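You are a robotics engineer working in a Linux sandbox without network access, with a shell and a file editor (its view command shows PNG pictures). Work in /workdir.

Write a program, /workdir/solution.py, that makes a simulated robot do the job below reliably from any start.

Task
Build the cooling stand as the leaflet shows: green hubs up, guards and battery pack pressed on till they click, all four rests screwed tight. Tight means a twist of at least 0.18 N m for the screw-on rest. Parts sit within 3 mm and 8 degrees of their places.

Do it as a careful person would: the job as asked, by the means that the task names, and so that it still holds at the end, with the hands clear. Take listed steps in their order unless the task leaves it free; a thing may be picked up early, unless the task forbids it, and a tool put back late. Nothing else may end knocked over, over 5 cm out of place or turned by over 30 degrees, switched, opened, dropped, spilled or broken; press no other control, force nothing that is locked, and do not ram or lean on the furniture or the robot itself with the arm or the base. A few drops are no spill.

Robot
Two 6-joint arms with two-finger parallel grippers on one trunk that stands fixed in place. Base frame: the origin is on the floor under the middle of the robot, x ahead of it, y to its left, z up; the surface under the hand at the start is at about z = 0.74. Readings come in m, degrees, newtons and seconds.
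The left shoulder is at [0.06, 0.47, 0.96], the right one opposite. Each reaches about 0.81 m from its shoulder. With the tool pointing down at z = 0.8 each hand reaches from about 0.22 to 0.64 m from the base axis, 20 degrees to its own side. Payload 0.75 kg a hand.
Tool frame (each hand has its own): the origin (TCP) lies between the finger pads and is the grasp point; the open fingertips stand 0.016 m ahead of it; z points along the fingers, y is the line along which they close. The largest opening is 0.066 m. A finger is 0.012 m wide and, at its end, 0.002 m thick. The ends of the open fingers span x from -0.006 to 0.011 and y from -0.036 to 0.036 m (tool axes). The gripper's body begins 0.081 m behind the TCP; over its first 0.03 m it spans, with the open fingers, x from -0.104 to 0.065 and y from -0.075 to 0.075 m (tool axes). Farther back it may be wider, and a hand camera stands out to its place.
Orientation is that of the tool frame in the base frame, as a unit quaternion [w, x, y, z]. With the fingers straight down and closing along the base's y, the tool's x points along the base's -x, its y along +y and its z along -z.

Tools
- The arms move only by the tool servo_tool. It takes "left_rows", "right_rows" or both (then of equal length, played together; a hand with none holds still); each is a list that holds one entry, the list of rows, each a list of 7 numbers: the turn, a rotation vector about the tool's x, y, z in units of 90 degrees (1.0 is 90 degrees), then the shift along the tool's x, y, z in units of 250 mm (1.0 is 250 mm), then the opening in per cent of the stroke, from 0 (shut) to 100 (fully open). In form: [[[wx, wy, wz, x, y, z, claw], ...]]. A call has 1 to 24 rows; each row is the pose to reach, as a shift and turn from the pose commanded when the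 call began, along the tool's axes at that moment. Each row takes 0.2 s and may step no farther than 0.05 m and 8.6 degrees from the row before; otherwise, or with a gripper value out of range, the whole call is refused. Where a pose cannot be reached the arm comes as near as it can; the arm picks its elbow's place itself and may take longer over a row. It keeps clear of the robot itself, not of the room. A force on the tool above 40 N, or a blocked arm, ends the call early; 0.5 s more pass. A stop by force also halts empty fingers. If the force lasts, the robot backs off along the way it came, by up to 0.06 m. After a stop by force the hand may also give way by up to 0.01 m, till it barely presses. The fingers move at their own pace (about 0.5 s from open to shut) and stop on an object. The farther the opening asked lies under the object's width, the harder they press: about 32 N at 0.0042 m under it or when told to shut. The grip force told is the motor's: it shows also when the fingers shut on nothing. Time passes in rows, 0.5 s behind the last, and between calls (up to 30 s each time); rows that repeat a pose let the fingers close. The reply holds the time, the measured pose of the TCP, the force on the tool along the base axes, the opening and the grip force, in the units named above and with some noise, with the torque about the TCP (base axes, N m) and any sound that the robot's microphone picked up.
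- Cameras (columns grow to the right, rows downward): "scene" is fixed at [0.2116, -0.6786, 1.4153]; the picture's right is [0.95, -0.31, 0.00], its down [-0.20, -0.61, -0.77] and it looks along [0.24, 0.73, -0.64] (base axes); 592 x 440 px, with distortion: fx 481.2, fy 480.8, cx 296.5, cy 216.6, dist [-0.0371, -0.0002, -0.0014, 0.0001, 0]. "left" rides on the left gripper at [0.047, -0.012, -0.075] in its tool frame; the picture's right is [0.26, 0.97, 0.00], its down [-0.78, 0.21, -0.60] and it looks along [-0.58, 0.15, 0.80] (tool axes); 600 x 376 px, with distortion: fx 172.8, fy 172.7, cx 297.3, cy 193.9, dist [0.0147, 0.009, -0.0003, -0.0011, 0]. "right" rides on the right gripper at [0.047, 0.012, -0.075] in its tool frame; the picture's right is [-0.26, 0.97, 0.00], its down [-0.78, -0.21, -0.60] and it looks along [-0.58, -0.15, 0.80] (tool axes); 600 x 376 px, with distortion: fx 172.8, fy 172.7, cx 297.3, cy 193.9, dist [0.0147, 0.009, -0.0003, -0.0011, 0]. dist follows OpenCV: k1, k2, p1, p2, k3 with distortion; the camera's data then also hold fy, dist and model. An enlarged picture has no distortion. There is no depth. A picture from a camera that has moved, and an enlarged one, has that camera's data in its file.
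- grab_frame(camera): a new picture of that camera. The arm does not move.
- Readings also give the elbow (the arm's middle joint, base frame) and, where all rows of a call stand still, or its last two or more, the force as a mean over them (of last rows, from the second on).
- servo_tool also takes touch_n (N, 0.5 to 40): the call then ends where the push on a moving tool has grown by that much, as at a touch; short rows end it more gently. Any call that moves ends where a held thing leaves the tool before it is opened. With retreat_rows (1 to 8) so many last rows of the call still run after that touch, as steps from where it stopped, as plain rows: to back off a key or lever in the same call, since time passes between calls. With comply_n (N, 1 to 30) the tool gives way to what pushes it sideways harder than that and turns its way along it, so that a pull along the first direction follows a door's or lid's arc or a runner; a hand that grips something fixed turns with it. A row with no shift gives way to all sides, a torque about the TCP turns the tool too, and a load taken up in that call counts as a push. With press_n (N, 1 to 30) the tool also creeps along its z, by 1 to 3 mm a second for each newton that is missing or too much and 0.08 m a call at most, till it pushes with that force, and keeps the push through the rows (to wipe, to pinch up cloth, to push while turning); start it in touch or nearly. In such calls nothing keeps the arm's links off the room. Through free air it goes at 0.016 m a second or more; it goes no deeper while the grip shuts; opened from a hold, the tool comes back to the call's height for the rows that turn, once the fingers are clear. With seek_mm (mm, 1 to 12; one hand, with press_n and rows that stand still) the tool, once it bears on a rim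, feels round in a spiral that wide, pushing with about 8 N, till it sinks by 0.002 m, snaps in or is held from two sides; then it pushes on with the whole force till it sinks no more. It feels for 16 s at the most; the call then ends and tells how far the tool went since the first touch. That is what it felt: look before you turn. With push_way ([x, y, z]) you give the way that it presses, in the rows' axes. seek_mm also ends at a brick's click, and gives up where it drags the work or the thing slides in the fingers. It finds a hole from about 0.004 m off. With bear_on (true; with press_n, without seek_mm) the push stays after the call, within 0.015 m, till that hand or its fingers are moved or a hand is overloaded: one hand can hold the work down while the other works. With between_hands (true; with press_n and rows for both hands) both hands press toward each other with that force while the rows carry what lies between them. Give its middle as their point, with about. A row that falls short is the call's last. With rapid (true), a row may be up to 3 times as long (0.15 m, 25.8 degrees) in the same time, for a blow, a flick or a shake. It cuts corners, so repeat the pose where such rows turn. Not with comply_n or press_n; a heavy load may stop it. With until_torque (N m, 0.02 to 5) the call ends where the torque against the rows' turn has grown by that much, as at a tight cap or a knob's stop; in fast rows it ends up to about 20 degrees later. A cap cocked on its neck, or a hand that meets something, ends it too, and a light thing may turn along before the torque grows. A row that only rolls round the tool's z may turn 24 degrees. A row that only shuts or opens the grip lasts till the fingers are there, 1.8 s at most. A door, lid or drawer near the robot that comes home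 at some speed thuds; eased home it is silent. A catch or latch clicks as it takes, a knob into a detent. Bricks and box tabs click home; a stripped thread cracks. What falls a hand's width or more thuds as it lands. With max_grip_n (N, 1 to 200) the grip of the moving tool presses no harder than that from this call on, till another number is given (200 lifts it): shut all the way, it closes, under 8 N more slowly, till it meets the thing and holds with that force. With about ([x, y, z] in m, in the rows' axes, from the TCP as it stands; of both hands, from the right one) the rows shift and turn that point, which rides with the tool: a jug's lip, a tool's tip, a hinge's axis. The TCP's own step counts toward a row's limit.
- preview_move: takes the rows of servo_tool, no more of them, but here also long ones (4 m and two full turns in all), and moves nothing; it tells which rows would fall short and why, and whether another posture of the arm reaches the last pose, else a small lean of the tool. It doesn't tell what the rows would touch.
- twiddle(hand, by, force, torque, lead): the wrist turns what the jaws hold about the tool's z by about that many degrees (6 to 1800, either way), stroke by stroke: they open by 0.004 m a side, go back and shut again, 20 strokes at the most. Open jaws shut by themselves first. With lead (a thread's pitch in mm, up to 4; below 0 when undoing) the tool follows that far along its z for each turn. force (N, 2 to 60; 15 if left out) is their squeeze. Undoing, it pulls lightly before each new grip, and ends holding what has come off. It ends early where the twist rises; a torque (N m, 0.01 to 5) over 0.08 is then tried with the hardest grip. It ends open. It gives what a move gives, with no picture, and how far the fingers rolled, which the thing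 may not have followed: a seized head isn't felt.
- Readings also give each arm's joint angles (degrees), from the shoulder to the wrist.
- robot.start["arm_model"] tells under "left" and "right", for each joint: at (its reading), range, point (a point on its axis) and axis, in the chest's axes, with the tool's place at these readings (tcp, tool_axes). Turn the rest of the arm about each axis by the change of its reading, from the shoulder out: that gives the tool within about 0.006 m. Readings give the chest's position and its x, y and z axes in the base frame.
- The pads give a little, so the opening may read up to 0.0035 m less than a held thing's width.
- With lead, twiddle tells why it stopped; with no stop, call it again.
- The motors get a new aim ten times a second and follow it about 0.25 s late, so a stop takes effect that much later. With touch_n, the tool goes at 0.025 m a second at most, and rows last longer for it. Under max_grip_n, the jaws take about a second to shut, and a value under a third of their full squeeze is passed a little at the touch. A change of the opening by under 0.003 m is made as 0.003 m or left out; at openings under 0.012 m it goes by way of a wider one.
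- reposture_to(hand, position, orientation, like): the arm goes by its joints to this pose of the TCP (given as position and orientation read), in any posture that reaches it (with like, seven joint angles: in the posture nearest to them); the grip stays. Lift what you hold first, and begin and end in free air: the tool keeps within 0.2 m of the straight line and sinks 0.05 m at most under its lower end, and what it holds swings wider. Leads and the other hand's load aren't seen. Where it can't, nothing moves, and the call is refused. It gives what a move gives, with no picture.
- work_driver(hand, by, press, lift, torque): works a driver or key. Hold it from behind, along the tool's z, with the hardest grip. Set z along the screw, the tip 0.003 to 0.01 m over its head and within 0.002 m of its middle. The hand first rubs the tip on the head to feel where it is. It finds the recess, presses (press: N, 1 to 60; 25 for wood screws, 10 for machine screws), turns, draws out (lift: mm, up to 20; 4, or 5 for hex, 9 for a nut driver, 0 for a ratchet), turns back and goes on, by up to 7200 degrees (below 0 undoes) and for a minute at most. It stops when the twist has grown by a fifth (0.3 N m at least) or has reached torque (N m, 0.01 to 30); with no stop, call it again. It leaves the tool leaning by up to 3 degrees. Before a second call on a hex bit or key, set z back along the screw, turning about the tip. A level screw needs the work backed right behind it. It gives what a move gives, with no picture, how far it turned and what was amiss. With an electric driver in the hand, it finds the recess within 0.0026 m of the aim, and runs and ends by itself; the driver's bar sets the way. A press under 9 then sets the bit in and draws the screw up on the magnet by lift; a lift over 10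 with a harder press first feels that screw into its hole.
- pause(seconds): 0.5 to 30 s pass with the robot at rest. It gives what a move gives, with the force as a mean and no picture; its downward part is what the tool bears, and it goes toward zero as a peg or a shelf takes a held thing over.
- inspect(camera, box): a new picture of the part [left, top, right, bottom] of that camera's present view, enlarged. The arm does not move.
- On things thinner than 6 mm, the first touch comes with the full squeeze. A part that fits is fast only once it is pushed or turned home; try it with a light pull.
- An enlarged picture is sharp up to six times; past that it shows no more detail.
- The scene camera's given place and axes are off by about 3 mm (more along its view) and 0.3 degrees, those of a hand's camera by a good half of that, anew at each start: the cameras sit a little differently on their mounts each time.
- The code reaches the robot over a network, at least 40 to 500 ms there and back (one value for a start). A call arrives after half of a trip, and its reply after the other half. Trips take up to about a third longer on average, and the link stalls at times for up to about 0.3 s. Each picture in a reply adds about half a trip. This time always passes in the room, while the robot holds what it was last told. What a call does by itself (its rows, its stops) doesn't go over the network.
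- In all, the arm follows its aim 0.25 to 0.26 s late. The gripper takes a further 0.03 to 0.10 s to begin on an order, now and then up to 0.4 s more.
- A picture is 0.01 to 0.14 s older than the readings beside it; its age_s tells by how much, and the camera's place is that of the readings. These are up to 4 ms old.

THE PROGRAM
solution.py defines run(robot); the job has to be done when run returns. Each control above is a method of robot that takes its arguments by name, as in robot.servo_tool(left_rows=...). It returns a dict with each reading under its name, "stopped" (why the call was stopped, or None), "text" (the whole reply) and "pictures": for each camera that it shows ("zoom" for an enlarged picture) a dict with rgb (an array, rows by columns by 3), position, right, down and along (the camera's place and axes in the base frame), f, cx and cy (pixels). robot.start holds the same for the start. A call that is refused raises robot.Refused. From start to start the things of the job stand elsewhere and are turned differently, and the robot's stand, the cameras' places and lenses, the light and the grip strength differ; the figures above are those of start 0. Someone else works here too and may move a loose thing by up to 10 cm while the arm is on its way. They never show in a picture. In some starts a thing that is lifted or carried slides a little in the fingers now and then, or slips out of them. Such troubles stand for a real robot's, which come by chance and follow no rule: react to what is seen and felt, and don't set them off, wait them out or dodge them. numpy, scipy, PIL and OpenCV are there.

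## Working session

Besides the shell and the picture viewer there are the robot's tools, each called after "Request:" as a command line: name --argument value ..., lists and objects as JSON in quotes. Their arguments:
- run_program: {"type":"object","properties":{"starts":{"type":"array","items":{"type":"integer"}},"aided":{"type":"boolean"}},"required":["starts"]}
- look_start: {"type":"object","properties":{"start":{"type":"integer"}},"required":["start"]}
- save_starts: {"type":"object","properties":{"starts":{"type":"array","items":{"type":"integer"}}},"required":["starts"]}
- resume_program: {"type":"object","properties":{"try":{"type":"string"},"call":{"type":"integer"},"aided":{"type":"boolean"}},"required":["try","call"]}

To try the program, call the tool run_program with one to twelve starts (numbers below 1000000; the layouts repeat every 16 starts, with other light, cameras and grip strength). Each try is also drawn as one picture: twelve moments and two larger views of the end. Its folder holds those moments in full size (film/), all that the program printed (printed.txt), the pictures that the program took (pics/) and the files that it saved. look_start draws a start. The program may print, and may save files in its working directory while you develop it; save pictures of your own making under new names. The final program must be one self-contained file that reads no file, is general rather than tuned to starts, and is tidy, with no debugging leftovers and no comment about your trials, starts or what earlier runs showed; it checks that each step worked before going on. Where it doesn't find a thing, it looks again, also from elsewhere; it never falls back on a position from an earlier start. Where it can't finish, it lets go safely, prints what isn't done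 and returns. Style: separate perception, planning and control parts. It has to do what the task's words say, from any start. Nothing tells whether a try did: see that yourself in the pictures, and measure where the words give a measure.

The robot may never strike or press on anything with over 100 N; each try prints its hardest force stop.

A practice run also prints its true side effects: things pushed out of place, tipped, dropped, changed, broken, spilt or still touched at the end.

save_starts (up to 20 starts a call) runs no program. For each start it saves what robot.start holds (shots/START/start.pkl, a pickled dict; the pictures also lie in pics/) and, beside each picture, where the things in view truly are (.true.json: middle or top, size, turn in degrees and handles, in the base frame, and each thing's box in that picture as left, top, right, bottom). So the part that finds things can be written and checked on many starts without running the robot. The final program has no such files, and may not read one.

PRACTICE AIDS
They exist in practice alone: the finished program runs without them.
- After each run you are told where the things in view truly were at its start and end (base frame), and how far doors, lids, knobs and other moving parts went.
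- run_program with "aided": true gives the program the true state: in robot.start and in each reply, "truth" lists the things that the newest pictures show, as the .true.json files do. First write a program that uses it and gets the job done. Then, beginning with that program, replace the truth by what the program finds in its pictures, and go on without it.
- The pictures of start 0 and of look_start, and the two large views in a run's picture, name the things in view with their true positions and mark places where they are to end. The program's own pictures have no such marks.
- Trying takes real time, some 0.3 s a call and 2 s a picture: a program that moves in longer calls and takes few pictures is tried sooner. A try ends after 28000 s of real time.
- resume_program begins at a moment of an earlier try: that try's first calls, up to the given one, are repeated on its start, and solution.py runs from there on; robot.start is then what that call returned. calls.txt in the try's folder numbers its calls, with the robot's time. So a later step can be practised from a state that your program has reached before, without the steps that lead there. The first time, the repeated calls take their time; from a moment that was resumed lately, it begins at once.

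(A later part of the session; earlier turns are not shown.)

```bash
cd /workdir && sed -n 900,1345p solution.py
```

```text
    def search(rotation, half_height, yaws, leeway, tries):
        middle = view.on_level(pixel, floor + 2 * half_height) - Z * half_height
        guesses = [pose(middle, about(Z, yaw) @ rotation) @ pose(-shape.middle) for yaw in yaws]
        return search_shape(view, shape, guesses, leeway, 8 * MM, others, tries=tries)

    best = search(np.eye(3), shape.height / 2, np.arange(0, shape.period or 1, 10),
                  (10, 10, 1 if shape is POST else 8, 8), 3)
    if best.score < 0.8 and shape is POST:
        lying = search(about(Y, 90), POST_RADIUS, range(0, 180, 15), (5, 10, 6, 1), 6)
        if view.share_shown(POST, lying.place, others) > 0.85 and has_streak(view, lying.place):
            best = best_of(best, lying)
    elif best.score < 0.8:
        best = best_of(best, find_tilted(view, shape, best.place, others))
    return best if view.share_shown(shape, best.place, others) > 0.6 else Fit(best.place)


def has_streak(view, place):
    """Whether the picture is even along the back of a post that lies there."""
    back = unit(Z + unit(view.camera[:3, 3] - place[:3, 3])) @ place[:3, :3]
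    points = np.outer(np.linspace(0.12, 0.88, 30), -Z * POST_HEIGHT) + unit(back * (1, 1, 0)) * POST_RADIUS
    tone = logs(view.sample(view.project(carry(place, points))[None])[0])
    return np.ptp(tone, axis=0).max() < 0.4


def find_tilted(view, shape, place, others):
    """Fit a part that may lie aslant, as over the board's edge."""
    middle = carry(place, shape.middle)
    guesses = [turn(axis * 20, middle) @ level(place) @ turn(Z * yaw)
               for axis in compass(np.arange(0, 360, 45.0)) for yaw in ((-10, 0, 10) if shape.period else (0,))]
    fit = search_shape(view, shape, guesses, (8, 8, 10, 8), 5 * MM, others, tries=4)
    return fit_shape(view, shape, fit.place, (8, 8, 10, 8), 6, others)


def find_held(view, shape, place, tool, trust):
    """Fit a part that should lie in the fingers as before, but may have slid down or been turned.

    trust is the score with which it was seen so before. Against a poor background a fit is apt
    to stray, so the old place stands unless the picture clearly speaks against it.
    """
    closing, pinch = tool[:3, 1], carry(tool, FINGERTIP * (1, 0, 0.7))
    slid = [pose(unit(closing * closing[2] - Z) * way * MM) @ place for way in (-3, 2, 4, 6, 8, 10, 12, 14)]
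    turned = [turn(closing * angle, pinch) @ place for angle in (-24, -16, -8, 8, 16, 24)]
    leeway = (1.5, 1.5, 0.7 if shape is POST else 1.5, 2)
    best = fit_shape(view, shape, place, leeway, 6)
    for guesses, good, gain in ((slid, 0.8, 0.1), (turned, 0.5, 0.2)):
        if best.score < good:
            other = best_of(*(fit_shape(view, shape, guess, leeway, 6) for guess in guesses))
            best = other if other.score > best.score + gain else best
    same = fit_shape(view, shape, place, (0.02,) * 4, 3)
    if best.score > trust or best.score > same.score + 0.2:
        return best
    return Fit(place, max(same.score, min(trust, 2 * same.score)), same.count)


# ======================================================================================
# Planning: what lies where, and how much room there is
# ======================================================================================

@dataclass(frozen=True, eq=False)
class Seat:
    """Where a part belongs."""
    shape: Shape
    place: np.ndarray       # in the plate's frame
    entry: float            # so high over its place the part meets the pins, the stud or the holder


@dataclass(eq=False)
class Part:
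    shape: Shape
    place: np.ndarray
    seat: Seat = None

    @property
    def middle(self):
        return carry(self.place, self.shape.middle)

    @property
    def solids(self):
        return [solid.at(self.place) for solid in self.shape.solids]


def settled(shape, place):
    """A place as seen, with a slight tilt taken for an error of sight."""
    axis = place[:3, 2]
    square = Z * np.sign(axis[2]) if abs(axis[2]) > 0.7 else axis * (1, 1, 0)
    if angle_between(axis, square) > 4:
        return place
    return turn(spin_of(swing(axis, square)), carry(place, shape.middle)) @ place


class Layout:
    """What is known to be on the table."""

    def __init__(self):
        self.plate = None
        self.parts = []
        self.board = None
        self.fixtures, self.fixture_wire = [], np.empty((0, 3))
        self.failures = []          # tool poses in which a step went wrong

    def add_fixture(self, solid):
        self.fixtures.append(solid)
        self.fixture_wire = np.vstack([self.fixture_wire, solid.wire(5 * MM)])

    def move_plate(self, plate):
        """The seated parts go with the plate."""
        for part in self.parts:
            if part.seat:
                part.place = plate @ inverse(self.plate) @ part.place
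        self.plate = plate

    def stand(self, without=None):
        """The shape of the stand as far as it is built."""
        return assembly([(part.shape, inverse(self.plate) @ part.place)
                         for part in self.parts if part.seat and part is not without])

    def loose(self, shape=None):
        return [part for part in self.parts if not part.seat and shape in (None, part.shape)]

    def doubtful(self, part):
        """Whether a loose part has so often failed to be taken that it may be something else."""
        return not part.seat and sum(np.linalg.norm((tool[:3, 3] - part.middle)[:2]) < 25 * MM
                                     for tool in self.failures) > 1

    def less(self, part):
        """The layout as it would be with a part taken away."""
        layout = copy(self)
        layout.parts = [other for other in self.parts if other is not part]
        return layout

    def things(self, without=None):
        return [Part(PLATE, self.plate)] + [part for part in self.parts if part is not without]

    def solids(self, without=None, near=None, within=0.15):
        return [solid for part in self.things(without) for solid in part.solids
                if near is None or part.shape is PLATE or np.linalg.norm(part.middle - near) < within]

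    def over_plate(self, point):
        return (np.abs(carry(inverse(self.plate), point)[:2]) < PLATE_HALF).all()

    def floor(self, point):
        """The height of the table, board or plate under a point."""
        if self.over_plate(point):
            return self.plate[2, 3]
        on_board = self.board.depth(np.array([[*point[:2], BOARD_TOP - 3 * MM]]))[0] < 0
        return BOARD_TOP if on_board else TABLE_TOP

    def grounded(self, shape, place):
        """A place as seen, set onto the floor under it if it is about there."""
        place = settled(shape, place)
        points = carry(place, shape.wire)
        if not 0.001 < abs(place[2, 2]) < 0.999:
            lift = self.floor(carry(place, shape.middle)) - points[:, 2].min()
        else:
            lift = max(0.0, TABLE_TOP - points[:, 2].min())
        return pose(Z * lift) @ place if abs(lift) < 7 * MM else place

    def free_spots(self, part, near, count):
        """Points on the board with room all round for a part, the nearest to a given point first."""
        radius = np.hypot(*part.shape.half)
        spots = np.array([(x, y, BOARD_TOP) for x in np.arange(0.3, 0.7, 0.01) for y in np.arange(-0.4, 0.6, 0.01)])
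        sides = self.board.planes[np.abs(self.board.planes[:, 2]) < 0.5]
        free = (spots @ sides[:, :3].T + sides[:, 3]).max(axis=1) < -radius - 5 * MM
        for thing in self.things(part):
            outside = np.maximum(np.abs(carry(inverse(level(thing.place)), spots)[:, :2]) - thing.shape.half, 0)
            free &= np.linalg.norm(outside, axis=1) > radius + 15 * MM
        chosen = []
        for spot in sorted(spots[free], key=lambda spot: np.linalg.norm(spot[:2] - near)):
            if len(chosen) < count and all(np.linalg.norm(spot - other) > 0.035 for other in chosen):
                chosen.append(spot)
        return chosen


class Obstacles:
    """Tells how far a hand keeps from all things but one."""

    BODY_MARGIN = 6 * MM

    def __init__(self, layout, without=None):
        solids = layout.fixtures + layout.solids(without)
        self.planes = np.vstack([[(0, 0, 1, -TABLE_TOP)]] + [solid.planes for solid in solids])
        self.firsts = np.cumsum([0, 1] + [len(solid.planes) for solid in solids[:-1]])
        self.wire = np.vstack([layout.fixture_wire]
                              + [carry(part.place, part.shape.wire) for part in layout.things(without)])
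        self.failures = layout.failures

    def failed(self, tool):
        """How often a step went wrong with the tool in about this pose, or straight over it."""
        return sum(np.linalg.norm((other - tool)[:2, 3]) < 20 * MM and gap(other, tool)[1] < 13
                   for other in self.failures)

    def room(self, place, solids, radius):
        """The least gap between solids, all within the radius of their frame's origin, and the things."""
        corners = carry(place, np.vstack([solid.corners for solid in solids]))
        least = np.maximum.reduceat(corners @ self.planes[:, :3].T + self.planes[:, 3], self.firsts, axis=1).min()
        near = self.wire[self.wire[:, 2] > corners[:, 2].min() - 0.02]
        near = carry(inverse(place), near[((near - place[:3, 3]) ** 2).sum(axis=1) < radius ** 2])
        return min(least, *(solid.depth(near).min(initial=0.02) for solid in solids))

    def clearance(self, tool, opening, load=()):
        """The same for a hand, with the solids of a load given in the tool's frame."""
        body = self.room(tool, BODY, 0.23) - self.BODY_MARGIN
        return min(self.room(tool, [*finger_solids(round(opening, 3)), *load], 0.11), max(body, body / 2))


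# ======================================================================================
# Planning: grips, moves, strokes and routes
# ======================================================================================

PICK_SPARE, PUT_SPARE = 14 * MM, 8 * MM          # by so much the fingers stand wider than the part
LEAST_BEND = 30                                  # of the elbow: a straighter arm is too stiff to feel
DETOUR = 8.0                                     # the cost of one more move, as against that of a stance
# The heights at which a route may cross the table, each with the least bend of the elbow there.
ROUTE_LEVELS = ((0.82, 26), (0.84, 26), (0.86, 28), (0.88, 30), (0.90, 34), (0.925, 45), (0.95, 60), (1.0, 75))


@dataclass(frozen=True, eq=False)
class Grip:
    shape: Shape
    tool: np.ndarray        # the tool's pose in the shape's frame
    width: float
    cost: float = 0.0

    @property
    def load(self):
        return [solid.at(inverse(self.tool)) for solid in self.shape.solids]


def leaning_grip(shape, lean, turned=False):
    """A grip across the shape's y (or its x, if turned) that leans about the line of closing."""
    foot = {POST: 17 * MM, BATTERY: 11 * MM}.get(shape, 2 * MM)         # the fingers end so far over it
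    free = shape.height - foot
    cos, sin = np.cos(np.radians(lean)), abs(np.sin(np.radians(lean)))
    pinch = max(free / 2, free - 8 * MM)
    bite = min((free - pinch - PAD_HALF_WIDTH * sin) / cos, 7 * MM if shape is POST else np.inf)
    tool = pose(-Z * pinch, about(Z, 90 * turned) @ about(-Y, lean) @ DOWN) @ pose(Z * bite - FINGERTIP)
    return Grip(shape, tool, 2 * shape.half[0 if turned else 1], 3.0 if shape is BATTERY and not turned else 0.0)


@cache
def grips_of(shape):
    most = 55 if shape is POST else 50
    return [leaning_grip(shape, lean, turned) for lean in range(-most, most + 1, 5)
            for turned in ((True, False) if shape is BATTERY else (False,))]


def awkwardness(linkage, tool):
    """How ill a tool pose suits an arm for fine work; infinite if it is of no use."""
    if tool[2, 2] > -0.5:
        return np.inf
    q = linkage.angles(tool)
    if q[2] < LEAST_BEND or (q < linkage.low + 6).any() or (q > linkage.high - 6).any() or abs(q[4]) < 12:
        return np.inf
    slant = angle_between(tool[:3, :3] @ SIGHT, -Z)
    return ((max(0, 55 - q[2]) / 10) ** 2 + (angle_between(tool[:3, 2], -Z) / 28) ** 2
            + (max(0, slant - 45) / 18) ** 2 + (q[3] / 90) ** 2 + (q[5] / 200) ** 2)


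def crowding(obstacles, tool, opening):
    """The cost of coming straight down to a tool pose between the things; infinite if it can't."""
    least = np.inf
    for height in (0, 0.012, 0.03, 0.055):
        least = min(least, obstacles.clearance(pose(Z * height) @ tool, opening) - (1 * MM if height == 0 else 2 * MM))
        if least < -4.5 * MM:
            return np.inf
    return (max(0.0, 3 * MM - least) / (2.5 * MM)) ** 2 + max(0.0, -least) / (0.1 * MM)


def best_stance(linkage, obstacles, grip, place, spare, way=-Z):
    """The cost and the pose of the best stance with a grip on a thing at a place, pointing about that way."""
    tools = [place @ symmetry @ grip.tool for symmetry in grip.shape.symmetries]
    tools = [tool for tool in tools if tool[:3, 2] @ way > 0]
    best = np.inf, None
    for cost, tool in sorted(((awkwardness(linkage, tool), tool) for tool in tools), key=lambda pair: pair[0]):
        if cost >= best[0] - 1:
            break
        cost += crowding(obstacles, tool, min(grip.width + spare, WIDEST)) + 2 * obstacles.failed(tool)
        if cost < best[0]:
            best = cost, tool
    return best


def stances(linkages, obstacles, shape, place, spare, way=-Z):
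    """The best stance for each arm and grip that can be used at a place."""
    table = {(side, grip): best_stance(linkage, obstacles, grip, place, spare, way)
             for side, linkage in linkages.items() for grip in grips_of(shape)
             if np.linalg.norm(place[:3, 3] - linkage.shoulder) < linkage.REACH}
    return {key: stance for key, stance in table.items() if stance[1] is not None}


@dataclass
class Move:
    """One pick and one put by one arm."""
    cost: float
    side: str = None
    grip: Grip = None
    pick: np.ndarray = None         # tool poses
    put: np.ndarray = None
    part: Part = None
    final: bool = True              # else the part is set down on the way, to be taken anew


def cheapest(moves):
    return min(moves, key=lambda move: move.cost, default=Move(np.inf))


def join(picks, puts, care=1.0):
    """The best move between two tables of stances; care weighs the put against the pick."""
    return cheapest(Move(cost + care * puts[key][0] + key[1].cost, *key, tool, puts[key][1])
                    for key, (cost, tool) in picks.items() if key in puts)


def resting_places(layout, part):
    """Places on the board where a part can wait: near it, and near the middle between the arms."""
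    spots = layout.free_spots(part, (0.37, 0.0), 3) + layout.free_spots(part, (0.42, part.middle[1]), 2)
    return [pose(spot + Z * part.shape.height, about(Z, yaw))
            for spot in spots for yaw in range(0, part.shape.period or 1, 45)]


def plan_put_aside(linkage, layout, part, grip):
    """The tool pose in which an arm can best set down the part that it holds; or None."""
    obstacles = Obstacles(layout, part)
    options = [best_stance(linkage, obstacles, grip, place, PICK_SPARE) for place in resting_places(layout, part)]
    return min(options, key=lambda option: option[0], default=(np.inf, None))[1]


def plan_move(linkages, layout, parts, seat):
    """The next move toward getting one of the parts to a seat: straight there, or to a place between."""
    care, options = 1.5, []
    for part in parts:
        obstacles = Obstacles(layout, part)
        options.append((part, obstacles, stances(linkages, obstacles, part.shape, part.place, PICK_SPARE),
                        stances(linkages, obstacles, part.shape, layout.plate @ seat.place, PUT_SPARE)))
    best = cheapest(replace(join(picks, puts, care), part=part) for part, _, picks, puts in options)
    for part, obstacles, picks, puts in options:
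        ideal = care * min((cost for cost, _ in puts.values()), default=np.inf)
        for place in resting_places(layout, part) if picks and best.cost > ideal + DETOUR else ():
            between = stances(linkages, obstacles, part.shape, place, PICK_SPARE)
            first = join(picks, between)
            cost = first.cost + DETOUR + join(between, puts, care).cost
            best = cheapest([best, replace(first, cost=cost, part=part, final=False)])
    return best if best.cost < np.inf else None


def plan_clearing(linkages, layout, parts):
    """A move that takes away a loose part that keeps the hands from these parts; None if it wouldn't pay."""
    def effort(table, part):
        picks = stances(linkages, Obstacles(table, part), part.shape, part.place, PICK_SPARE)
        return min((cost for cost, _ in picks.values()), default=np.inf)

    best = Move(min(effort(layout, part) for part in parts) - DETOUR)
    for part, other in itertools.product(parts, layout.loose()):
        near = other is not part and np.linalg.norm(other.middle - part.middle) < 0.15
        afterward = effort(layout.less(other), part) if near and best.cost > 0 else np.inf
        if afterward < best.cost:
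            obstacles = Obstacles(layout, other)
            picks = stances(linkages, obstacles, other.shape, other.place, PICK_SPARE)
            move = cheapest(join(picks, stances(linkages, obstacles, other.shape, place, PICK_SPARE))
                            for place in resting_places(layout, other)
                            if np.linalg.norm(place[:3, 3] - part.middle) > 0.1)
            best = cheapest([best, replace(move, cost=move.cost + afterward, part=other, final=False)])
    return best if best.part else None


def plan_tipping(linkages, layout, part, way):
    """A move that lets the battery pack go so far aslant that it tips onto its next side; or None.

    Its top is to go the given way, or either way if that is down.
    """
    obstacles = Obstacles(layout, part)
    picks = stances(linkages, obstacles, part.shape, part.place, PICK_SPARE, way)
    moves = []
    for place in resting_places(layout, part):
        aslant = place @ turn(Y * 65, part.shape.middle)
        aslant[2, 3] += BOARD_TOP - carry(aslant, part.shape.wire)[:, 2].min()
        moves.append(join(picks, stances(linkages, obstacles, part.shape, aslant, PUT_SPARE)))
    best = cheapest(moves)
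    return replace(best, part=part, final=False) if best.cost < np.inf else None


@dataclass
class Stroke:
    """How an arm can turn a screw-on rest: clockwise about its stud, from a heading on."""
    side: str
    grip: Grip
    first: float
    length: float

    def tool(self, top, angle=0.0):
        return pose(top, about(Z, self.first - angle)) @ self.grip.tool


def room_to_turn(linkage, obstacles, tool, opening):
    return (awkwardness(linkage, tool) < np.inf and linkage.angles(tool)[2] > LEAST_BEND + 6
            and obstacles.clearance(tool, opening) > 3 * MM)


def plan_stroke(linkages, obstacles, top):
    """The longest stroke about the top of a rest, with no more lean than is worth while; or None."""
    step, options = 5, []
    headings = np.arange(360, 0, -step)
    for (side, linkage), lean in itertools.product(linkages.items(), range(0, 51, 5)):
        grip = leaning_grip(REST, lean)
        free = [room_to_turn(linkage, obstacles, pose(top, about(Z, each)) @ grip.tool, grip.width + PICK_SPARE)
                for each in headings]
        for is_free, run in itertools.groupby(range(2 * len(free)), key=lambda i: free[i % len(free)]):
            run = list(run)
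            if is_free and len(run) > 4:
                length = min(step * (len(run) - 1), 300)
                options.append((length / (1 + lean / 60), Stroke(side, grip, headings[run[0] % len(free)], length)))
    return max(options, key=lambda option: option[0])[1] if options else None


def drawn_in(linkage, tool, elbow):
    """The tool pose, moved toward the shoulder till the elbow is bent by at least so much."""
    inward = unit((linkage.shoulder - tool[:3, 3] + tool[:3, 2] * linkage.HAND) * (1, 1, 0))
    while linkage.angles(tool)[2] < elbow and np.linalg.norm((tool[:3, 3] - linkage.shoulder)[:2]) > 0.2:
        tool = pose(inward * 4 * MM) @ tool
    return tool


def straight(linkage, start, end):
    distance, angle = gap(start, end)
    count = int(max(distance / 0.02, angle / 8)) + 1
    return [linkage.angles(blend(start, end, (i + 1) / count)) for i in range(count)]


def plan_route(linkage, obstacles, start, goal, opening, load=()):
    """Joint angles from one tool pose to another: up, across over everything, and down.

    It keeps as low as it can, yet over the height of any loose part, known or not.
    """
    tips = np.vstack([solid.corners for solid in [*finger_solids(round(opening, 3)), *load]])
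    routes, tallest = [], BOARD_TOP + POST_HEIGHT
    for height, elbow in ROUTE_LEVELS:
        above = [drawn_in(linkage, pose(Z * max(0, height - end[2, 3])) @ end, elbow) for end in (start, goal)]
        first, last = (linkage.angles(tool) for tool in above)
        across = np.linspace(first, last, int(np.abs(last - first).max() / 2.5) + 2)
        room = min(min(obstacles.clearance(tool, opening, load), carry(tool, tips)[:, 2].min() - tallest)
                   for tool in map(linkage.tool, across))
        routes.append((room, straight(linkage, start, above[0]) + list(across) + straight(linkage, above[1], goal)))
        if room > 13 * MM:
            break
    return max(routes, key=lambda route: route[0])[1]
```

```bash
cd /workdir && sed -n 1345,1815p solution.py
```

```text
# ======================================================================================
# Control: one arm
# ======================================================================================

class Setback(Exception):
    """A step did not work."""


class PlateAstray(Setback):
    """The plate does not show where it was."""


class Arm:
    """Drives one arm by its joints, making up for their softness and friction.

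    A soft joint comes to rest short of its aim, by its friction and load over its stiffness, so
    each row leads the wanted angle by that much. The robot doesn't tell the pose it was last
    commanded, from which the rows count; it is estimated from the readings.
    """

    STIFFNESS = np.array([45, 135, 150, 25, 50, 10]) * np.pi / 180          # N m for a degree
    SAG = np.array([0, 0.11, 0.11, 0.35, 0.35, 0])                          # degrees for a N m of weight
    DRAG = np.array([0.15, 0.15, 0.38, 0.2, 0.27, 0.15])                    # degrees
    LIFT_DRAG, SINK_DRAG = 0.12, 0.042                                      # the shoulder's, for a N m
    TORQUE_NOISE = np.array([0.3, 0.3, 0.2, 0.03, 0.04, 0.03])              # N m
    JITTER = np.array([0.06, 0.17, 0.3, 0.15, 0.3, 0.13])                   # degrees, of the motors' aims
    STROKE = 0.0665
    TRUST = 0.15
    ROWS = 24

    def __init__(self, robot, side):
        self.robot, self.side = robot, side
        self.linkage = Linkage(robot.start, side)
        self.offsets = np.zeros(6)             # true joint angles less the read ones
        self.claw = WIDEST                     # the opening that is asked for
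        self.sounds = ""
        self.read(robot.start)
        self.aim = self.q + self.lead(self.q, np.zeros(6))

    def read(self, reply):
        def value(name):
            return np.asarray(reply[f"{self.side}_{name}"], float)
        self.sounds += str(reply.get("heard") or "")
        self.read_tool = pose(value("position"), Rotation.from_quat(np.roll(value("orientation"), -1)).as_matrix())
        # The joints and the pose are both rounded; together they tell the angles more finely.
        mirror = -1 if self.side == "left" else 1
        q = np.delete(value("joint angles"), 2) * [mirror, 1, 1, mirror, 1, mirror]
        points, axes, tool = self.linkage.joints(q)
        miss = np.r_[(self.read_tool[:3, 3] - tool[:3, 3]) / (2.5 * MM), spin_of(self.read_tool @ inverse(tool))]
        jacobian = self.linkage.jacobian(q) * np.repeat([np.radians(1) / (2.5 * MM), 1], 3)[:, None]
        self.q = q + np.linalg.solve(jacobian.T @ jacobian + np.eye(6), jacobian.T @ miss)
        self.force, self.torque = value("wrist_force"), value("torque")
        self.strain = -np.c_[np.cross(axes, points[3] - points), axes] @ np.r_[self.force, self.torque]
        self.opening = float(value("opening"))

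    @property
    def tool(self):
        """Where the tool truly is."""
        return self.linkage.tool(self.q + self.offsets)

    def lead(self, q, way):
        """How far ahead of its angle each joint's aim must lie, when it moves that way (-1 to 1)."""
        weight = self.linkage.weight(q)
        drag = self.DRAG.copy()
        drag[1] += abs(weight[1]) * (self.LIFT_DRAG if way[1] < 0 else self.SINK_DRAG)
        return drag * way - self.SAG * weight

    def estimate_aim(self, moved, trust, free):
        """Bring the commanded pose in line with the readings."""
        implied = self.q + self.lead(self.q, np.zeros(6)) + self.strain / self.STIFFNESS
        doubt = (self.TORQUE_NOISE / self.STIFFNESS) ** 2
        if free:
            way = np.sign(moved) * (np.abs(moved) > 2 * self.JITTER)
            by_drag = self.q + self.lead(self.q, way)
            drag_doubt = np.where(way == 0, self.lead(self.q, np.ones(6)) - self.lead(self.q, -np.ones(6)),
                                  0.5 * self.DRAG + 0.1) ** 2 / 4
            implied = (implied * drag_doubt + by_drag * doubt) / (doubt + drag_doubt)
        self.aim = self.aim + (implied - self.aim) * trust

    def send(self, steps, **options):
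        """One call, with rows given as poses relative to the last commanded one."""
        claw = float(np.clip(100 * self.claw / self.STROKE, 0, 100))
        rows = [np.r_[spin_of(step) / 90, step[:3, 3] / 0.25, claw].tolist() for step in steps]
        if any(distance > 0.048 or angle > 8.4 for distance, angle in map(gap, [np.eye(4), *steps], steps)):
            options["rapid"] = True
        try:
            reply = self.robot.servo_tool(**{f"{self.side}_rows": [rows]}, **options)
        except self.robot.Refused as refusal:
            raise Setback(f"a move was refused: {refusal}") from refusal
        self.read(reply)
        if reply["stopped"]:
            self.aim = self.q
            if "commanded pose is now the measured one" not in reply["stopped"]:
                self.estimate_aim(None, 1.0, False)
            raise Setback(reply["stopped"])

    def play(self, aims, trust=TRUST, free=True):
        """Send joint aims as rows. free tells that the tool touches nothing fixed."""
        for chunk in np.array_split(aims, -(-len(aims) // self.ROWS)):
            origin, before = inverse(self.linkage.tool(self.aim)), self.q
            self.send([origin @ self.linkage.tool(aim) for aim in chunk])
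            self.aim = chunk[-1]
            self.estimate_aim(self.q - before, trust, free)

    def follow(self, path, speed, free=True):
        """Go through true joint angles, easing in and out; speed is the TCP's, in m for a row."""
        knots = np.vstack([self.q, np.asarray(path) - self.offsets])
        if knots[-1, 2] < 20 or (knots[-1] < self.linkage.low).any() or (knots[-1] > self.linkage.high).any():
            raise Setback("a pose is out of reach")
        lengths = [max(distance, angle * 0.006, np.abs(b - a).max() * 0.003, 1e-9) for a, b in zip(knots, knots[1:])
                   for distance, angle in [gap(self.linkage.tool(a), self.linkage.tool(b))]]
        marks = np.r_[0, np.cumsum(lengths)]
        count = int(np.ceil(min(1.5 * marks[-1] / speed, marks[-1] / speed + 2))) + 1
        paces = np.minimum(np.minimum(np.arange(count) + 0.5, np.arange(count)[::-1] + 0.5), 3)
        along = marks[-1] * np.r_[0, np.cumsum(paces)] / paces.sum()
        wanted = np.array([np.interp(along, marks, column) for column in knots.T]).T
        segments = np.clip(np.searchsorted(marks, along[1:]) - 1, 0, len(lengths) - 1)
        ways = np.clip(np.diff(knots, axis=0)[segments] / (0.3 * self.DRAG), -1, 1)
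        self.play([q + self.lead(q, way) for q, way in zip(wanted[1:], ways)], free=free)

    def go(self, tool, speed, free=True):
        """Go to a true tool pose along a straight line."""
        self.follow(straight(self.linkage, self.tool, tool), speed, free)

    def rise(self, height):
        self.go(drawn_in(self.linkage, pose(Z * height) @ self.tool, 24), 0.012)

    def open(self, opening):
        self.claw = opening
        self.send([np.eye(4)])

    def shut(self, squeeze=200):
        self.claw = 0.0
        self.send([np.eye(4)], max_grip_n=squeeze)

    def bear(self, force):
        """Push on what the tool touches with a force, given in the base frame, by straining the joints."""
        torque = self.linkage.jacobian(self.q + self.offsets)[:3].T @ force
        aim = self.q + self.lead(self.q, np.clip(torque / self.TORQUE_NOISE, -1, 1)) + torque / self.STIFFNESS
        count = int(gap(self.linkage.tool(self.aim), self.linkage.tool(aim))[0] / 0.012) + 2
        self.play([*np.linspace(self.aim, aim, count)[1:], aim], 0.0, False)


# ======================================================================================
# Control: a hand's skills
# ======================================================================================

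class Hand:
    """An arm and its camera at work on the table."""

    def __init__(self, robot, side, layout):
        self.side, self.layout = side, layout
        self.arm = Arm(robot, side)
        self.camera = HandCamera(robot, self.arm)
        self.linkage = self.arm.linkage
        self.parked = False
        self.part = self.grip = None           # what the fingers hold, and how as last seen
        self.trust = 0.0                       # how clearly that was seen

    @property
    def holds(self):
        return self.part is not None and self.arm.opening > self.grip.width - 5 * MM

    @property
    def clicked(self):
        return "snap" in self.arm.sounds or "click" in self.arm.sounds

    # ---- getting about

    def swing_to(self, tool):
        """Go to a pose by the joints alone; for moves high over the table."""
        self.parked = False
        self.arm.follow([self.linkage.angles(tool)], 0.04)

    def travel(self, tool):
        """Go to a pose over the top of everything."""
        self.parked = False
        arm = self.arm
        route = plan_route(self.linkage, Obstacles(self.layout, self.part), arm.tool, tool,
                           max(arm.opening, arm.claw), self.grip.load if self.part else ())
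        arm.follow(route, 0.032 if self.part else 0.042)

    def park(self):
        if not self.parked:
            home = pose(self.linkage.shoulder + (0.21, 0, 0.04), DOWN)
            (self.swing_to if self.layout.board is None else self.travel)(home)
            self.parked = True

    # ---- looking

    def sight_plate(self, guesses):
        """An enlarged view of the bare plate, which should be at about one of these places, and its fit."""
        view = self.camera.look(carry(guesses[0], PLATE.solids[0].corners), 0.01)
        fit = search_shape(view, PLATE, guesses, (20, 20, 5, 5), 20 * MM, tries=3 * len(guesses))
        return view, fit_shape(view, PLATE, fit.place, (20, 20, 5, 5), 4)

    def spot(self, part, radius):
        """Look at a loose part and bring its place up to date. Gives the place as seen, or None."""
        layout, shape = self.layout, part.shape
        view = self.camera.look(part.middle, 0.06)
        leeway = (8, 5, 0.5 if shape is POST and abs(part.place[2, 2]) > 0.99 else 4, 8)
        others = layout.solids(part, part.middle)
        if layout.floor(part.middle) == TABLE_TOP:
            others.append(layout.board)
        fit = search_shape(view, shape, [part.place], leeway, radius, others)
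        if fit.score < 0.4:
            return None
        part.place = layout.grounded(shape, fit.place)
        return settled(shape, fit.place)

    def check_hold(self, *also):
        """See how the part lies in the fingers, in a picture that also shows some other points."""
        part, tool = self.part, self.arm.tool
        part.place = tool @ inverse(self.grip.tool)
        if not self.holds:
            raise Setback("it has slipped out")
        view = self.camera.look([part.middle, *also], 0.075 if also else 0.06)
        fit = find_held(view, part.shape, part.place, tool, self.trust)
        if fit.score < 0.35:
            raise Setback("it does not lie right in the fingers")
        part.place, self.trust = fit.place, fit.score
        self.grip = replace(self.grip, tool=inverse(fit.place) @ tool)
        return view

    def check_plate(self, view, near, part=None):
        """Bring the plate's place up to date, most exactly near a point; a part may stand in the way."""
        layout = self.layout
        stand, others, pivot = layout.stand(part), part.solids if part else (), carry(inverse(layout.plate), near)
        fit = fit_shape(view, stand, layout.plate, (3, 1, 0.25, 1), 8, others, pivot)
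        if fit.score < 0.6:
            wide = search_shape(view, stand, [layout.plate], (10, 1, 0.25, 4), 15 * MM, others, pivot)
            fit = wide if wide.score > fit.score + 0.1 else fit
        if fit.count > 20:
            if fit.score < 0.4:
                raise PlateAstray("the plate is not where it was")
            layout.move_plate(turn(spin_of(swing(fit.place[:3, 2], Z)), near) @ fit.place)

    def examine(self, part, place):
        """Look at a part that should be at a place on the plate. The fit is in the plate's frame, too."""
        layout, shape = self.layout, part.shape
        part.place = layout.plate @ place
        view = self.camera.look(part.middle, 0.07)
        self.check_plate(view, part.middle, part)
        fit = fit_shape(view, shape, layout.plate @ place, (1, 2, 1 if shape.period else 0.3, 1.5), 8,
                        layout.solids(part, part.middle))
        part.place = fit.place
        return replace(fit, place=inverse(layout.plate) @ fit.place)

    # ---- taking and letting go

    def pick(self, move):
        """Come down on a part in two steps, aiming anew at each, and lift it."""
        arm, part, grip = self.arm, move.part, move.grip
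        part.place = move.pick @ inverse(grip.tool)
        arm.claw = min(grip.width + PICK_SPARE, WIDEST)
        self.travel(pose(Z * 0.05) @ move.pick)
        for radius, height, speed in ((12 * MM, 0.016, 0.012), (4 * MM, 0, 0.005)):
            place = self.spot(part, radius)
            if place is None:
                self.layout.parts.remove(part)
                raise Setback("it is not where it was")
            tool = place @ grip.tool
            if gap(tool, move.pick)[0] > 8 * MM and crowding(Obstacles(self.layout, part), tool, arm.claw) > 10:
                raise Setback("there is no room for the fingers")
            arm.go(pose(Z * height) @ tool, speed)
        self.land(tool, (2 * MM, 2 * MM, 1 * MM))
        self.part, self.grip, self.trust = part, replace(grip, tool=inverse(place) @ arm.tool), 0.0
        arm.shut()
        if not self.holds or arm.opening > grip.width + 2.5 * MM:
            self.lose()
            raise Setback("the fingers did not get hold of it")
        off_middle = carry(inverse(self.grip.tool), part.shape.middle)[1]
        self.grip = replace(grip, tool=self.grip.tool @ pose(Y * off_middle))
        arm.sounds = ""
        arm.rise(0.05)
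        self.check_hold()

    def land(self, tool, tolerance):
        """Edge closer to a pose till the tool is within the tolerance along x, y and z."""
        for _ in range(3):
            if (np.abs(self.arm.tool - tool)[:3, 3] > tolerance).any():
                self.arm.go(tool, 0.004)

    def release(self):
        arm, part = self.arm, self.part
        part.place = arm.tool @ inverse(self.grip.tool)
        self.part = None
        arm.open(min(self.grip.width + PUT_SPARE, WIDEST))

    def lose(self):
        """Forget the part that the fingers were to hold: it has to be looked for."""
        self.layout.parts.remove(self.part)
        self.part = None

    def set_down(self, tool, grip):
        """Put the held part on the board, where a tool pose and a grip would have it."""
        part, goal = self.part, tool @ inverse(grip.tool)
        self.travel(pose(Z * 0.05) @ tool)
        with suppress(Setback):
            self.check_hold()
        if not self.holds:
            raise Setback("it has slipped out")
        exact = goal @ self.grip.tool
        if gap(exact, tool)[1] < 10 and awkwardness(self.linkage, exact) < np.inf:
            tool = exact
        lowest = [carry(place, part.shape.wire)[:, 2].min() for place in (goal, tool @ inverse(self.grip.tool))]
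        with suppress(Setback):
            self.arm.go(pose(Z * (lowest[0] - lowest[1] - 2 * MM)) @ tool, 0.008, free=False)
        self.release()
        part.place = self.layout.grounded(part.shape, part.place)
        self.arm.rise(0.05)

    def get_clear(self, move):
        """End up empty and over the things. A part that is still held is put aside, or else put back."""
        arm = self.arm
        if self.holds:
            arm.rise(0.05)
            tool = plan_put_aside(self.linkage, self.layout, self.part, self.grip)
            self.set_down(*((move.pick, move.grip) if tool is None else (tool, self.grip)))
            return
        if self.part:
            self.lose()
        if not arm.claw:
            arm.open(min(arm.opening + PUT_SPARE, WIDEST))
        arm.rise(0.04)

    # ---- fitting

    def tool_over(self, goal, height):
        """The tool pose that has the held part so high over a goal in the plate's frame."""
        return pose(Z * height) @ self.layout.plate @ goal @ self.grip.tool

    def sight(self, goal):
        """How far the held part's holes are beside those at a goal, and how high over them."""
        shape = self.part.shape
        middle = carry(self.layout.plate @ goal, shape.middle)
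        self.check_plate(self.check_hold(middle), middle, self.part)
        holes = np.array([(-1, 1, 0), (1, -1, 0)]) * np.minimum([*shape.half, 0], 20 * MM) * bool(shape.period)
        holes = holes - Z * shape.height
        miss = carry(self.part.place, holes) - carry(self.layout.plate @ goal, holes)
        return np.linalg.norm(miss[:, :2], axis=1).max(), miss[:, 2].mean()

    def has_entered(self, seat, goal):
        """Whether the held part has come down past the tips of its pins, stud or holder."""
        miss, height = self.sight(goal)
        depth = seat.entry - height
        least = 3.3 * MM if seat.shape is REST else 2.2 * MM
        return self.clicked or depth > 4.3 * MM or (depth > least and miss < 1.6 * MM)

    def thread(self, seat):
        """Bring the held part over its pins, stud or holder and let it down as far as it goes by itself.

        A soft arm strays outward as it sinks, so it aims a little inward. Where the part comes to rest
        on the tips, it is nudged toward its place. Later tries aim to each side, in case sight is off.
        """
        arm, layout = self.arm, self.layout
        place = layout.plate @ seat.place
        cost, tool = best_stance(self.linkage, Obstacles(layout, self.part), self.grip, place, PUT_SPARE)
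        if cost > 5 * DETOUR:
            raise Setback("it lies askew in the fingers")
        goal = inverse(layout.plate) @ tool @ inverse(self.grip.tool)
        low = max(seat.entry - 8 * MM, -3 * MM)
        self.travel(self.tool_over(goal, seat.entry + 0.018))
        self.sight(goal)
        inward = unit((carry(inverse(layout.plate), self.linkage.shoulder) - goal[:3, 3]) * (1, 1, 0))
        for back, aside in ((0.6, 0), (0.6, 0), (1.4, 0), (0.6, 1), (0.6, -1), (-0.4, 0)):
            aim = pose((inward * back + np.cross(Z, inward) * aside) * MM) @ goal
            for _ in range(5):
                arm.go(self.tool_over(aim, seat.entry + 3 * MM), 0.005)
                if self.sight(aim)[0] < 0.9 * MM:
                    break
            arm.go(pose(Z * (self.tool_over(aim, low) - arm.tool)[2, 3]) @ arm.tool, 0.004, free=False)
            if not self.has_entered(seat, goal):
                arm.go(self.tool_over(aim, max(low, seat.entry - 5 * MM)), 0.004, free=False)
                if not self.has_entered(seat, goal):
                    continue
            if seat.entry > 11 * MM:
                arm.go(self.tool_over(goal, -2 * MM), 0.006, free=False)
            return goal
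        raise Setback("it would not go on")

    def press(self):
        """Push the held part down harder and harder till it clicks."""
        with suppress(Setback):
            for force in (8, 12, 15, 18, 20):
                if not self.clicked:
                    self.arm.bear(-Z * force)
            self.arm.bear(-Z)

    # ---- screwing

    def twist(self, top, angle, drift=0.0, speed=0.045):
        """Turn clockwise about the upright through a point, with a drift on top. Gives the twist in N m."""
        arm, start = self.arm, self.arm.tool
        drift = drift - Z * THREAD_PITCH * angle / 360
        arm.follow([self.linkage.angles(pose(drift * share) @ turn(-Z * angle * share, top) @ start)
                    for share in np.linspace(0, 1, int(angle / 8) + 2)[1:]], speed, free=False)
        return arm.strain[5] / -arm.tool[2, 2]

    def start_thread(self, seat):
        """Give the held rest its first turn, as far as there is room, bearing on it lightly."""
        arm, top = self.arm, carry(self.layout.plate, seat.place[:3, 3])
        obstacles = Obstacles(self.layout, self.part)
        angle = 0
        while angle < 120 and room_to_turn(self.linkage, obstacles, turn(-Z * (angle + 5), top) @ arm.tool,
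                                           self.grip.width + PUT_SPARE):
            angle += 5
        if angle:
            with suppress(Setback):
                self.twist(top, angle, -Z * 4 * MM)

    def tighten(self, top, room, enough):
        """Turn on in small steps for as long as the rest resists. Gives the angle and the twist at each step."""
        step, twists = 4, []
        while len(twists) < 2 or (max(twists) > SNUG_TWIST and sorted(twists)[-2] < enough
                                  and step * len(twists) < min(room, 36)):
            twists.append(self.twist(top, step))
        return step * len(twists), np.array(twists)

    def screw(self, part, stroke):
        """Run a rest down its stud, stroke by stroke, till it has twice been felt to be tight.

        A light grip runs it down and slips when it meets the post. Each stroke near the end begins
        with a try under a firm grip, which still slips before the thread could strip.
        """
        arm, layout, seat = self.arm, self.layout, part.seat
        height = (inverse(layout.plate) @ part.place - seat.place)[2, 3]
        light, firm = 10, 23 + angle_between(stroke.grip.tool[:3, 2], -Z) / 10
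        speed = 0.11 if stroke.length > 200 else 0.07
        drift, idle, proofs = np.zeros(3), [IDLE_TWIST], 0

        def top():
            return carry(layout.plate, seat.place[:3, 3] + Z * height)

        arm.claw = wide = stroke.grip.width + PICK_SPARE
        self.travel(pose(Z * 0.035) @ stroke.tool(top()))
        arm.go(pose(Z * 0.015) @ stroke.tool(top()), 0.012)
        for count in range(int(9 * 360 / stroke.length) + 10):
            before = top()
            fit = self.examine(part, pose(Z * height) @ seat.place)
            if fit.score < 0.3:
                layout.parts.remove(part)
                raise Setback("it does not show on its stud")
            height += 0.7 * ((fit.place - seat.place)[2, 3] - height)
            if count:       # lean against what dragged the plate along in the last stroke
                drift = np.clip(0.9 * drift - 0.6 * (top() - before) * (1, 1, 0), -3 * MM, 3 * MM)
            self.land(stroke.tool(top()), (1.5 * MM, 1.5 * MM, 2 * MM))
            done, twists, last_turns = 0, np.zeros(1), height < 1 * MM
            if last_turns:
                enough = max(np.mean(idle), IDLE_TWIST) + TIGHT_TWIST
                arm.shut(firm)
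                done, twists = self.tighten(top(), stroke.length, enough)
                proofs += (twists > enough).sum()
                idle += list(twists) if twists.max() < SNUG_TWIST else []
            if proofs > 1:
                arm.open(wide)
                arm.rise(0.04)
                return
            if twists.max() > SNUG_TWIST:
                firm = min(firm + 3, 32)
            else:
                arm.shut(light)
                angle = min(stroke.length - done, 130 if last_turns else 360)
                self.twist(top(), angle, drift - Z * 3 * MM * (height > 4.5 * MM), speed)
                done, height = done + angle, max(height - THREAD_PITCH * angle / 360, -1 * MM)
            arm.open(wide)
            arm.follow([self.linkage.angles(stroke.tool(top(), angle))
                        for angle in np.linspace(done, 0, int(done / 8) + 2)], speed + 0.015)
        raise Setback("it does not come tight")
```

```bash
cd /workdir && sed -n 1815,2147p solution.py
```

```text
# ======================================================================================
# The job: getting to know the table
# ======================================================================================

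KIT = {FILTER: 3, FAN: 3, GUARD: 3, BATTERY: 1, POST: 4, REST: 4}


class Bench:
    """Both hands and what they know of the table. One hand works at a time."""

    # Where the hands look from: x, y and the tool's lean ahead.
    PLATE_STATIONS = ((0.44, 0.14, 0), (0.48, 0.24, 10), (0.42, 0.04, 15), (0.38, 0.32, 10), (0.33, 0.14, 0))
    STATIONS = {"left": ((0.37, 0.56, 0), (0.58, 0.54, 10), (0.55, 0.30, 10), (0.37, 0.32, 0), (0.38, 0.09, 0)),
                "right": ((0.37, -0.30, 0), (0.57, -0.31, 10), (0.52, -0.09, 20), (0.37, -0.09, 0))}
    # Round the plate: how far back and up from its middle, the tool's roll, its lean ahead and aside.
    CALIBRATION_POSES = ((0.13, 0.17, 0, 10, 0), (0.12, 0.10, 40, 10, 0), (0.12, 0.10, -40, 10, 0),
                         (0.07, 0.11, 0, 30, 0), (0.12, 0.12, 0, 15, 25), (0.12, 0.12, 0, 15, -25),
                         (0.17, 0.10, 0, 0, 0))

    def __init__(self, robot):
        self.layout = Layout()
        self.hands = {side: Hand(robot, side, self.layout) for side in ("right", "left")}
        self.linkages = {side: hand.linkage for side, hand in self.hands.items()}

    def use(self, side):
        for hand in self.hands.values():
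            if hand.side != side:
                hand.park()
        return self.hands[side]

    def calibrate(self):
        """Find the plate, and learn from many views of it what the arms' readings are off by."""
        calibration = None
        for side in ("left", "right"):
            hand = self.use(side)
            view, plate = self.seek_plate(hand, calibration)
            calibration = calibration or Calibration([each.camera for each in self.hands.values()],
                                                     level(plate, PLATE_TOP))
            calibration.add(hand.camera, view, plate)
            wanted = len(calibration.sightings) + len(self.CALIBRATION_POSES) - 1
            for higher in (0, 0.025):
                for back, up, *turns in self.CALIBRATION_POSES if len(calibration.sightings) < wanted else ():
                    with suppress(Setback):
                        hand.swing_to(self.by_plate(hand, calibration.plate, back, up + higher, *turns))
                        view, fit = hand.sight_plate([calibration.plate])
                        if fit.score > 0.6:
                            calibration.add(hand.camera, view, fit.place)
            if len(calibration.sightings) < wanted:
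                raise Setback("the stand's plate does not show clearly")
        self.layout.plate = calibration.plate

    @staticmethod
    def by_plate(hand, plate, back, up, roll, ahead, aside):
        """A tool pose from which to look at the plate."""
        outward = heading(plate[:3, 3] - hand.linkage.shoulder)
        rotation = about(Z, outward) @ about(X, aside) @ about(-Y, ahead) @ about(Z, roll) @ DOWN
        return drawn_in(hand.linkage, pose(plate[:3, 3] - compass(outward) * back + Z * up, rotation), 40)

    def seek_plate(self, hand, calibration):
        """A hand's first clear view of the plate, and the plate's place in it."""
        side = np.sign(hand.linkage.shoulder[1])
        stations = [pose((x, y * side, 0.97), about(-Y, lean) @ DOWN) for x, y, lean in self.PLATE_STATIONS]
        if calibration:         # the other hand has seen it
            stations[:0] = [self.by_plate(hand, calibration.plate, back, 0.2, 0, 10, 0) for back in (0.11, 0.05)]
        for station in stations:
            hand.swing_to(drawn_in(hand.linkage, station, 30))
            wide = hand.camera.look()
            rough = find_plate(wide).place
            view, fit = hand.sight_plate([rough, rough @ turn(Z * 180)])
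            if fit.score > 0.65 and fit.count > 250:
                hand.camera.balance(wide, fit.place)
                return view, fit.place
        raise Setback("the stand's plate was not found")

    def survey(self):
        """Look over the whole table with both hands."""
        views = []
        for side in ("right", "left"):
            hand = self.use(side)
            hand.arm.open(0.015)
            for x, y, lean in self.STATIONS[side]:
                hand.swing_to(drawn_in(hand.linkage, pose((x, y, 0.96), about(-Y, lean) @ DOWN), 36))
                views.append(hand.camera.look())
                self.register(hand, views[-1])
        self.layout.board = find_board(views)
        if self.layout.board is None:
            raise Setback("the board was not found")
        for fixture in (self.layout.board, find_leaflet(views, self.layout.plate)):
            if fixture is not None:
                self.layout.add_fixture(fixture)
        for part in self.layout.parts:
            part.place = self.layout.grounded(part.shape, part.place)
        self.search(self.layout.plate[:3, 3])

    def look_from(self, point, roll=0):
        """A wide view of the table round a point, by the nearer hand."""
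        side = min(self.hands, key=lambda side: np.linalg.norm(point - self.linkages[side].shoulder))
        hand = self.use(side)
        outward = heading(point - hand.linkage.shoulder)
        station = pose((*(point - compass(outward) * 0.05)[:2], 0.95),
                       about(Z, outward) @ about(-Y, 15) @ about(Z, roll) @ DOWN)
        hand.arm.claw = 0.015
        hand.travel(drawn_in(hand.linkage, station, 36))
        return hand, hand.camera.look()

    def regain_plate(self):
        """Find the plate anew, if it is no longer where it was."""
        layout = self.layout
        _, view = self.look_from(layout.plate[:3, 3] - X * 0.03)
        fit = find_stand(view, layout.stand(), layout.plate)
        if fit.score > 0.5 and gap(fit.place, layout.plate)[0] > 5 * MM:
            layout.move_plate(level(fit.place, layout.plate[2, 3]))

    def review(self, point, roll=0):
        """Look again round a point: forget the loose parts that are gone, and take in those that are new."""
        layout = self.layout
        hand, view = self.look_from(point, roll)
        for part in layout.loose():
            near = np.linalg.norm(part.middle - point) < 0.12
            if near and view.share_shown(part.shape, part.place, layout.solids(part, part.middle)) > 0.7:
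                if hand.spot(part, 6 * MM) is None:
                    layout.parts.remove(part)
        self.register(hand, view, True)

    def missing(self):
        """The shapes of which fewer are known than the kit has."""
        sure = [part.shape for part in self.layout.parts if not self.layout.doubtful(part)]
        return [shape for shape, count in KIT.items() if sure.count(shape) < count]

    def search(self, point, roll=0):
        """Look farther and farther from a point till the kit is complete."""
        spots = [np.array([x, y, BOARD_TOP]) for x in (0.36, 0.5, 0.64) for y in np.arange(-0.3, 0.55, 0.2)]
        for spot in sorted(spots, key=lambda spot: np.linalg.norm(spot - point)):
            if self.missing():
                with suppress(Setback):
                    self.review(spot, roll)

    def explains(self, view, shape, spot, on_plate):
        """Whether a spot of colour belongs to a known thing. on_plate allows for parts on top of the stand."""
        layout, to_camera = self.layout, inverse(view.camera)
        ray = carry(to_camera, view.on_level(view.project(spot), TABLE_TOP))[None]
        known = [thing for thing in layout.things() if not on_plate
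                 or thing.shape is not PLATE and (not thing.seat or shape in (thing.shape, POST))]
        solids = [solid for thing in known for solid in thing.solids] + layout.fixtures[1:]
        return any(solid.at(to_camera).hides(ray, 3 * MM)[0] for solid in solids)

    def register(self, hand, view, on_plate=False):
        """Take a closer look at whatever in the view may be a part that isn't known yet."""
        layout = self.layout
        for shape, spot in colour_spots(view):
            if shape not in self.missing() or self.explains(view, shape, spot, on_plate):
                continue
            pixel = view.project(spot)
            floor = PLATE_TOP if layout.over_plate(view.on_level(pixel, PLATE_TOP)) else BOARD_TOP - 4 * MM
            spot = view.on_level(pixel, floor + 0.012)
            fit = find_part(hand.camera.look(spot, 0.045), shape, spot, floor, layout.solids(near=spot))
            part = Part(shape, layout.grounded(shape, fit.place) if layout.board else fit.place)
            foot = carry(fit.place, shape.wire)[:, 2].min()
            apart = all(np.linalg.norm(part.middle - other.middle) > 7 * MM for other in layout.parts)
            if fit.score > 0.6 and -0.02 < foot - floor < 0.05 and apart:
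                layout.parts.append(part)


# ======================================================================================
# The job: the leaflet's steps
# ======================================================================================

def seats_for(shape, spots, top, tips):
    """Seats with the part's top at one height over the plate, on things whose tips are at another."""
    return [Seat(shape, pose(spot + Z * top), tips - top + shape.height) for spot in spots]


SEATS = (seats_for(FILTER, BAYS, 8.7 * MM, PIN_HEIGHT)
         + seats_for(FAN, BAYS, 23.8 * MM, PIN_HEIGHT)
         + seats_for(GUARD, BAYS, 33 * MM, PIN_HEIGHT)
         + seats_for(BATTERY, [HOLDER], BATTERY_HEIGHT, HOLDER_HEIGHT)
         + seats_for(POST, STUDS, POST_HEIGHT, STUD_HEIGHT)
         + seats_for(REST, STUDS, POST_HEIGHT + REST_HEIGHT, STUD_HEIGHT))


class Builder:
    """Fills the seats one after the other, and starts a step anew where it went wrong."""

    SETBACKS, MOVES = 8, 20         # for one seat, at the most

    def __init__(self, bench):
        self.bench, self.layout = bench, bench.layout
        self.done = []
        self.move = None
        self.tips_due = self.tips_done = 0          # quarter turns of the battery pack

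    def build(self):
        for seat in SEATS[len(self.done):]:
            setbacks = 0
            for _ in range(self.MOVES):
                try:
                    self.advance(seat)
                except Setback as setback:
                    print(f"{seat.shape.name}: {setback}")
                    setbacks += 1
                    self.recover(setback, (0, 0, 60, -60)[setbacks % 4])
                if seat in self.done or setbacks == self.SETBACKS:
                    break
            if seat not in self.done:
                raise Setback(f"a {seat.shape.name} could not be fitted")

    def occupant(self, seat):
        """The part in a seat. A rest that is found on its stud may have caught the thread, so it stays there."""
        for part in self.layout.parts:
            offset = (inverse(self.layout.plate) @ part.place - seat.place)[:3, 3]
            if part.shape is seat.shape is REST and np.linalg.norm(offset[:2]) < 3 * MM and offset[2] < 7.5 * MM:
                part.seat = seat
            if part.seat is seat:
                return part
        return None

    def advance(self, seat):
        """One move toward filling a seat."""
        if self.tips_due and self.layout.loose(BATTERY):
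            self.tip_over(self.layout.loose(BATTERY)[0])
        part = self.occupant(seat) or self.fetch(seat)
        if part.seat is not seat:
            return
        if seat.shape is REST:
            stroke = plan_stroke(self.bench.linkages, Obstacles(self.layout, part), part.place[:3, 3])
            if stroke is None:
                raise Setback("there is no room to turn it")
            self.bench.use(stroke.side).screw(part, stroke)
        self.done.append(seat)

    def tip_over(self, part):
        """The battery pack looks alike on all four sides but clicks in with only one of them down."""
        self.tips_done, self.tips_due, way = self.tips_due, 0, -Z
        for _ in range(self.tips_done):
            self.move = move = plan_tipping(self.bench.linkages, self.layout, part, way)
            if move is None:
                raise Setback("there is no room to tip it over")
            hand = self.bench.use(move.side)
            hand.pick(move)
            hand.set_down(move.put, move.grip)
            part.place = pose((*part.middle[:2], BOARD_TOP + BATTERY_HEIGHT), level(part.place)[:3, :3])
            way = (move.put @ inverse(move.pick))[:3, 2] * (1, 1, 0)

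    def fetch(self, seat):
        """Take a loose part to a seat, or to a better place to take it from. One on the stand goes first."""
        layout, linkages = self.layout, self.bench.linkages
        parts = layout.loose(seat.shape)
        fallen = [part for part in parts if layout.over_plate(part.middle) and not layout.doubtful(part)]
        move = plan_move(linkages, layout, fallen, seat) or plan_move(linkages, layout, parts, seat)
        if parts and (move is None or move.cost > 2 * DETOUR):
            move = plan_clearing(linkages, layout, parts) or move
        if move is None:
            raise Setback("none can be taken" if parts else "none is to be seen")
        self.move, hand = move, self.bench.use(move.side)
        hand.pick(move)
        if move.part.shape is seat.shape is BATTERY and hand.arm.opening < BATTERY_SLIM:
            self.tips_due = 1
            raise Setback("it lies on its side")
        if move.final:
            self.fit(hand, seat)
        else:
            hand.set_down(move.put, move.grip)
        return move.part

    def fit(self, hand, seat):
        """Put the held part into its seat, and see that it is there."""
        part, shape = hand.part, seat.shape
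        try:
            goal = hand.thread(seat)
        except Setback:
            if not hand.clicked:
                raise
        if shape in (GUARD, BATTERY):
            hand.press()
            if not hand.clicked:
                if shape is BATTERY and hand.sight(goal)[1] < 2 * MM:
                    self.tips_due = 1 if self.tips_done == 2 else 2
                raise Setback("it did not click")
        if shape is REST:
            hand.start_thread(seat)
        if hand.clicked:
            part.seat = seat
        hand.release()
        hand.arm.rise(0.04)
        fit = hand.examine(part, pose(Z * 5.3 * MM * (shape is REST)) @ seat.place)
        tolerance = 7.5 * MM if shape is REST else 2.2 * MM
        if not hand.clicked and (fit.score < 0.35 or gap(fit.place, seat.place)[0] > tolerance):
            raise Setback("it does not sit in its place")
        part.seat, part.place = seat, self.layout.plate @ level(fit.place, None if shape is REST else seat.place[2, 3])

    def free_hands(self):
        for hand in self.bench.hands.values():
            for _ in range(0 if hand.parked else 3):
                with suppress(Setback):
                    hand.get_clear(self.move)
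                    break

    def recover(self, setback, roll):
        """Free the hands, and look what has become of things."""
        bench, layout = self.bench, self.layout
        tool = next((hand.arm.tool for hand in bench.hands.values() if not hand.parked), layout.plate)
        layout.failures.append(tool)
        self.free_hands()
        with suppress(Setback):
            if isinstance(setback, PlateAstray):
                bench.regain_plate()
            bench.review(tool[:3, 3], roll)
        bench.search(tool[:3, 3], roll)

    def finish(self):
        """Let go, take the hands away, and tell what is not done."""
        if self.layout.board is not None and any(hand.part or not hand.arm.claw for hand in self.bench.hands.values()):
            self.free_hands()
        for hand in self.bench.hands.values():
            with suppress(Setback):
                hand.park()
        left = [seat.shape.name for seat in SEATS if seat not in self.done]
        print("Not done: " + ", ".join(f"{left.count(name)} x {name}" for name in dict.fromkeys(left))
              if left else "The cooling stand is built.")


def run(robot):
    bench = Bench(robot)
    builder = Builder(bench)
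    try:
        bench.calibrate()
        bench.survey()
        builder.build()
    except Setback as setback:
        print(f"Stopped: {setback}")
    builder.finish()
```

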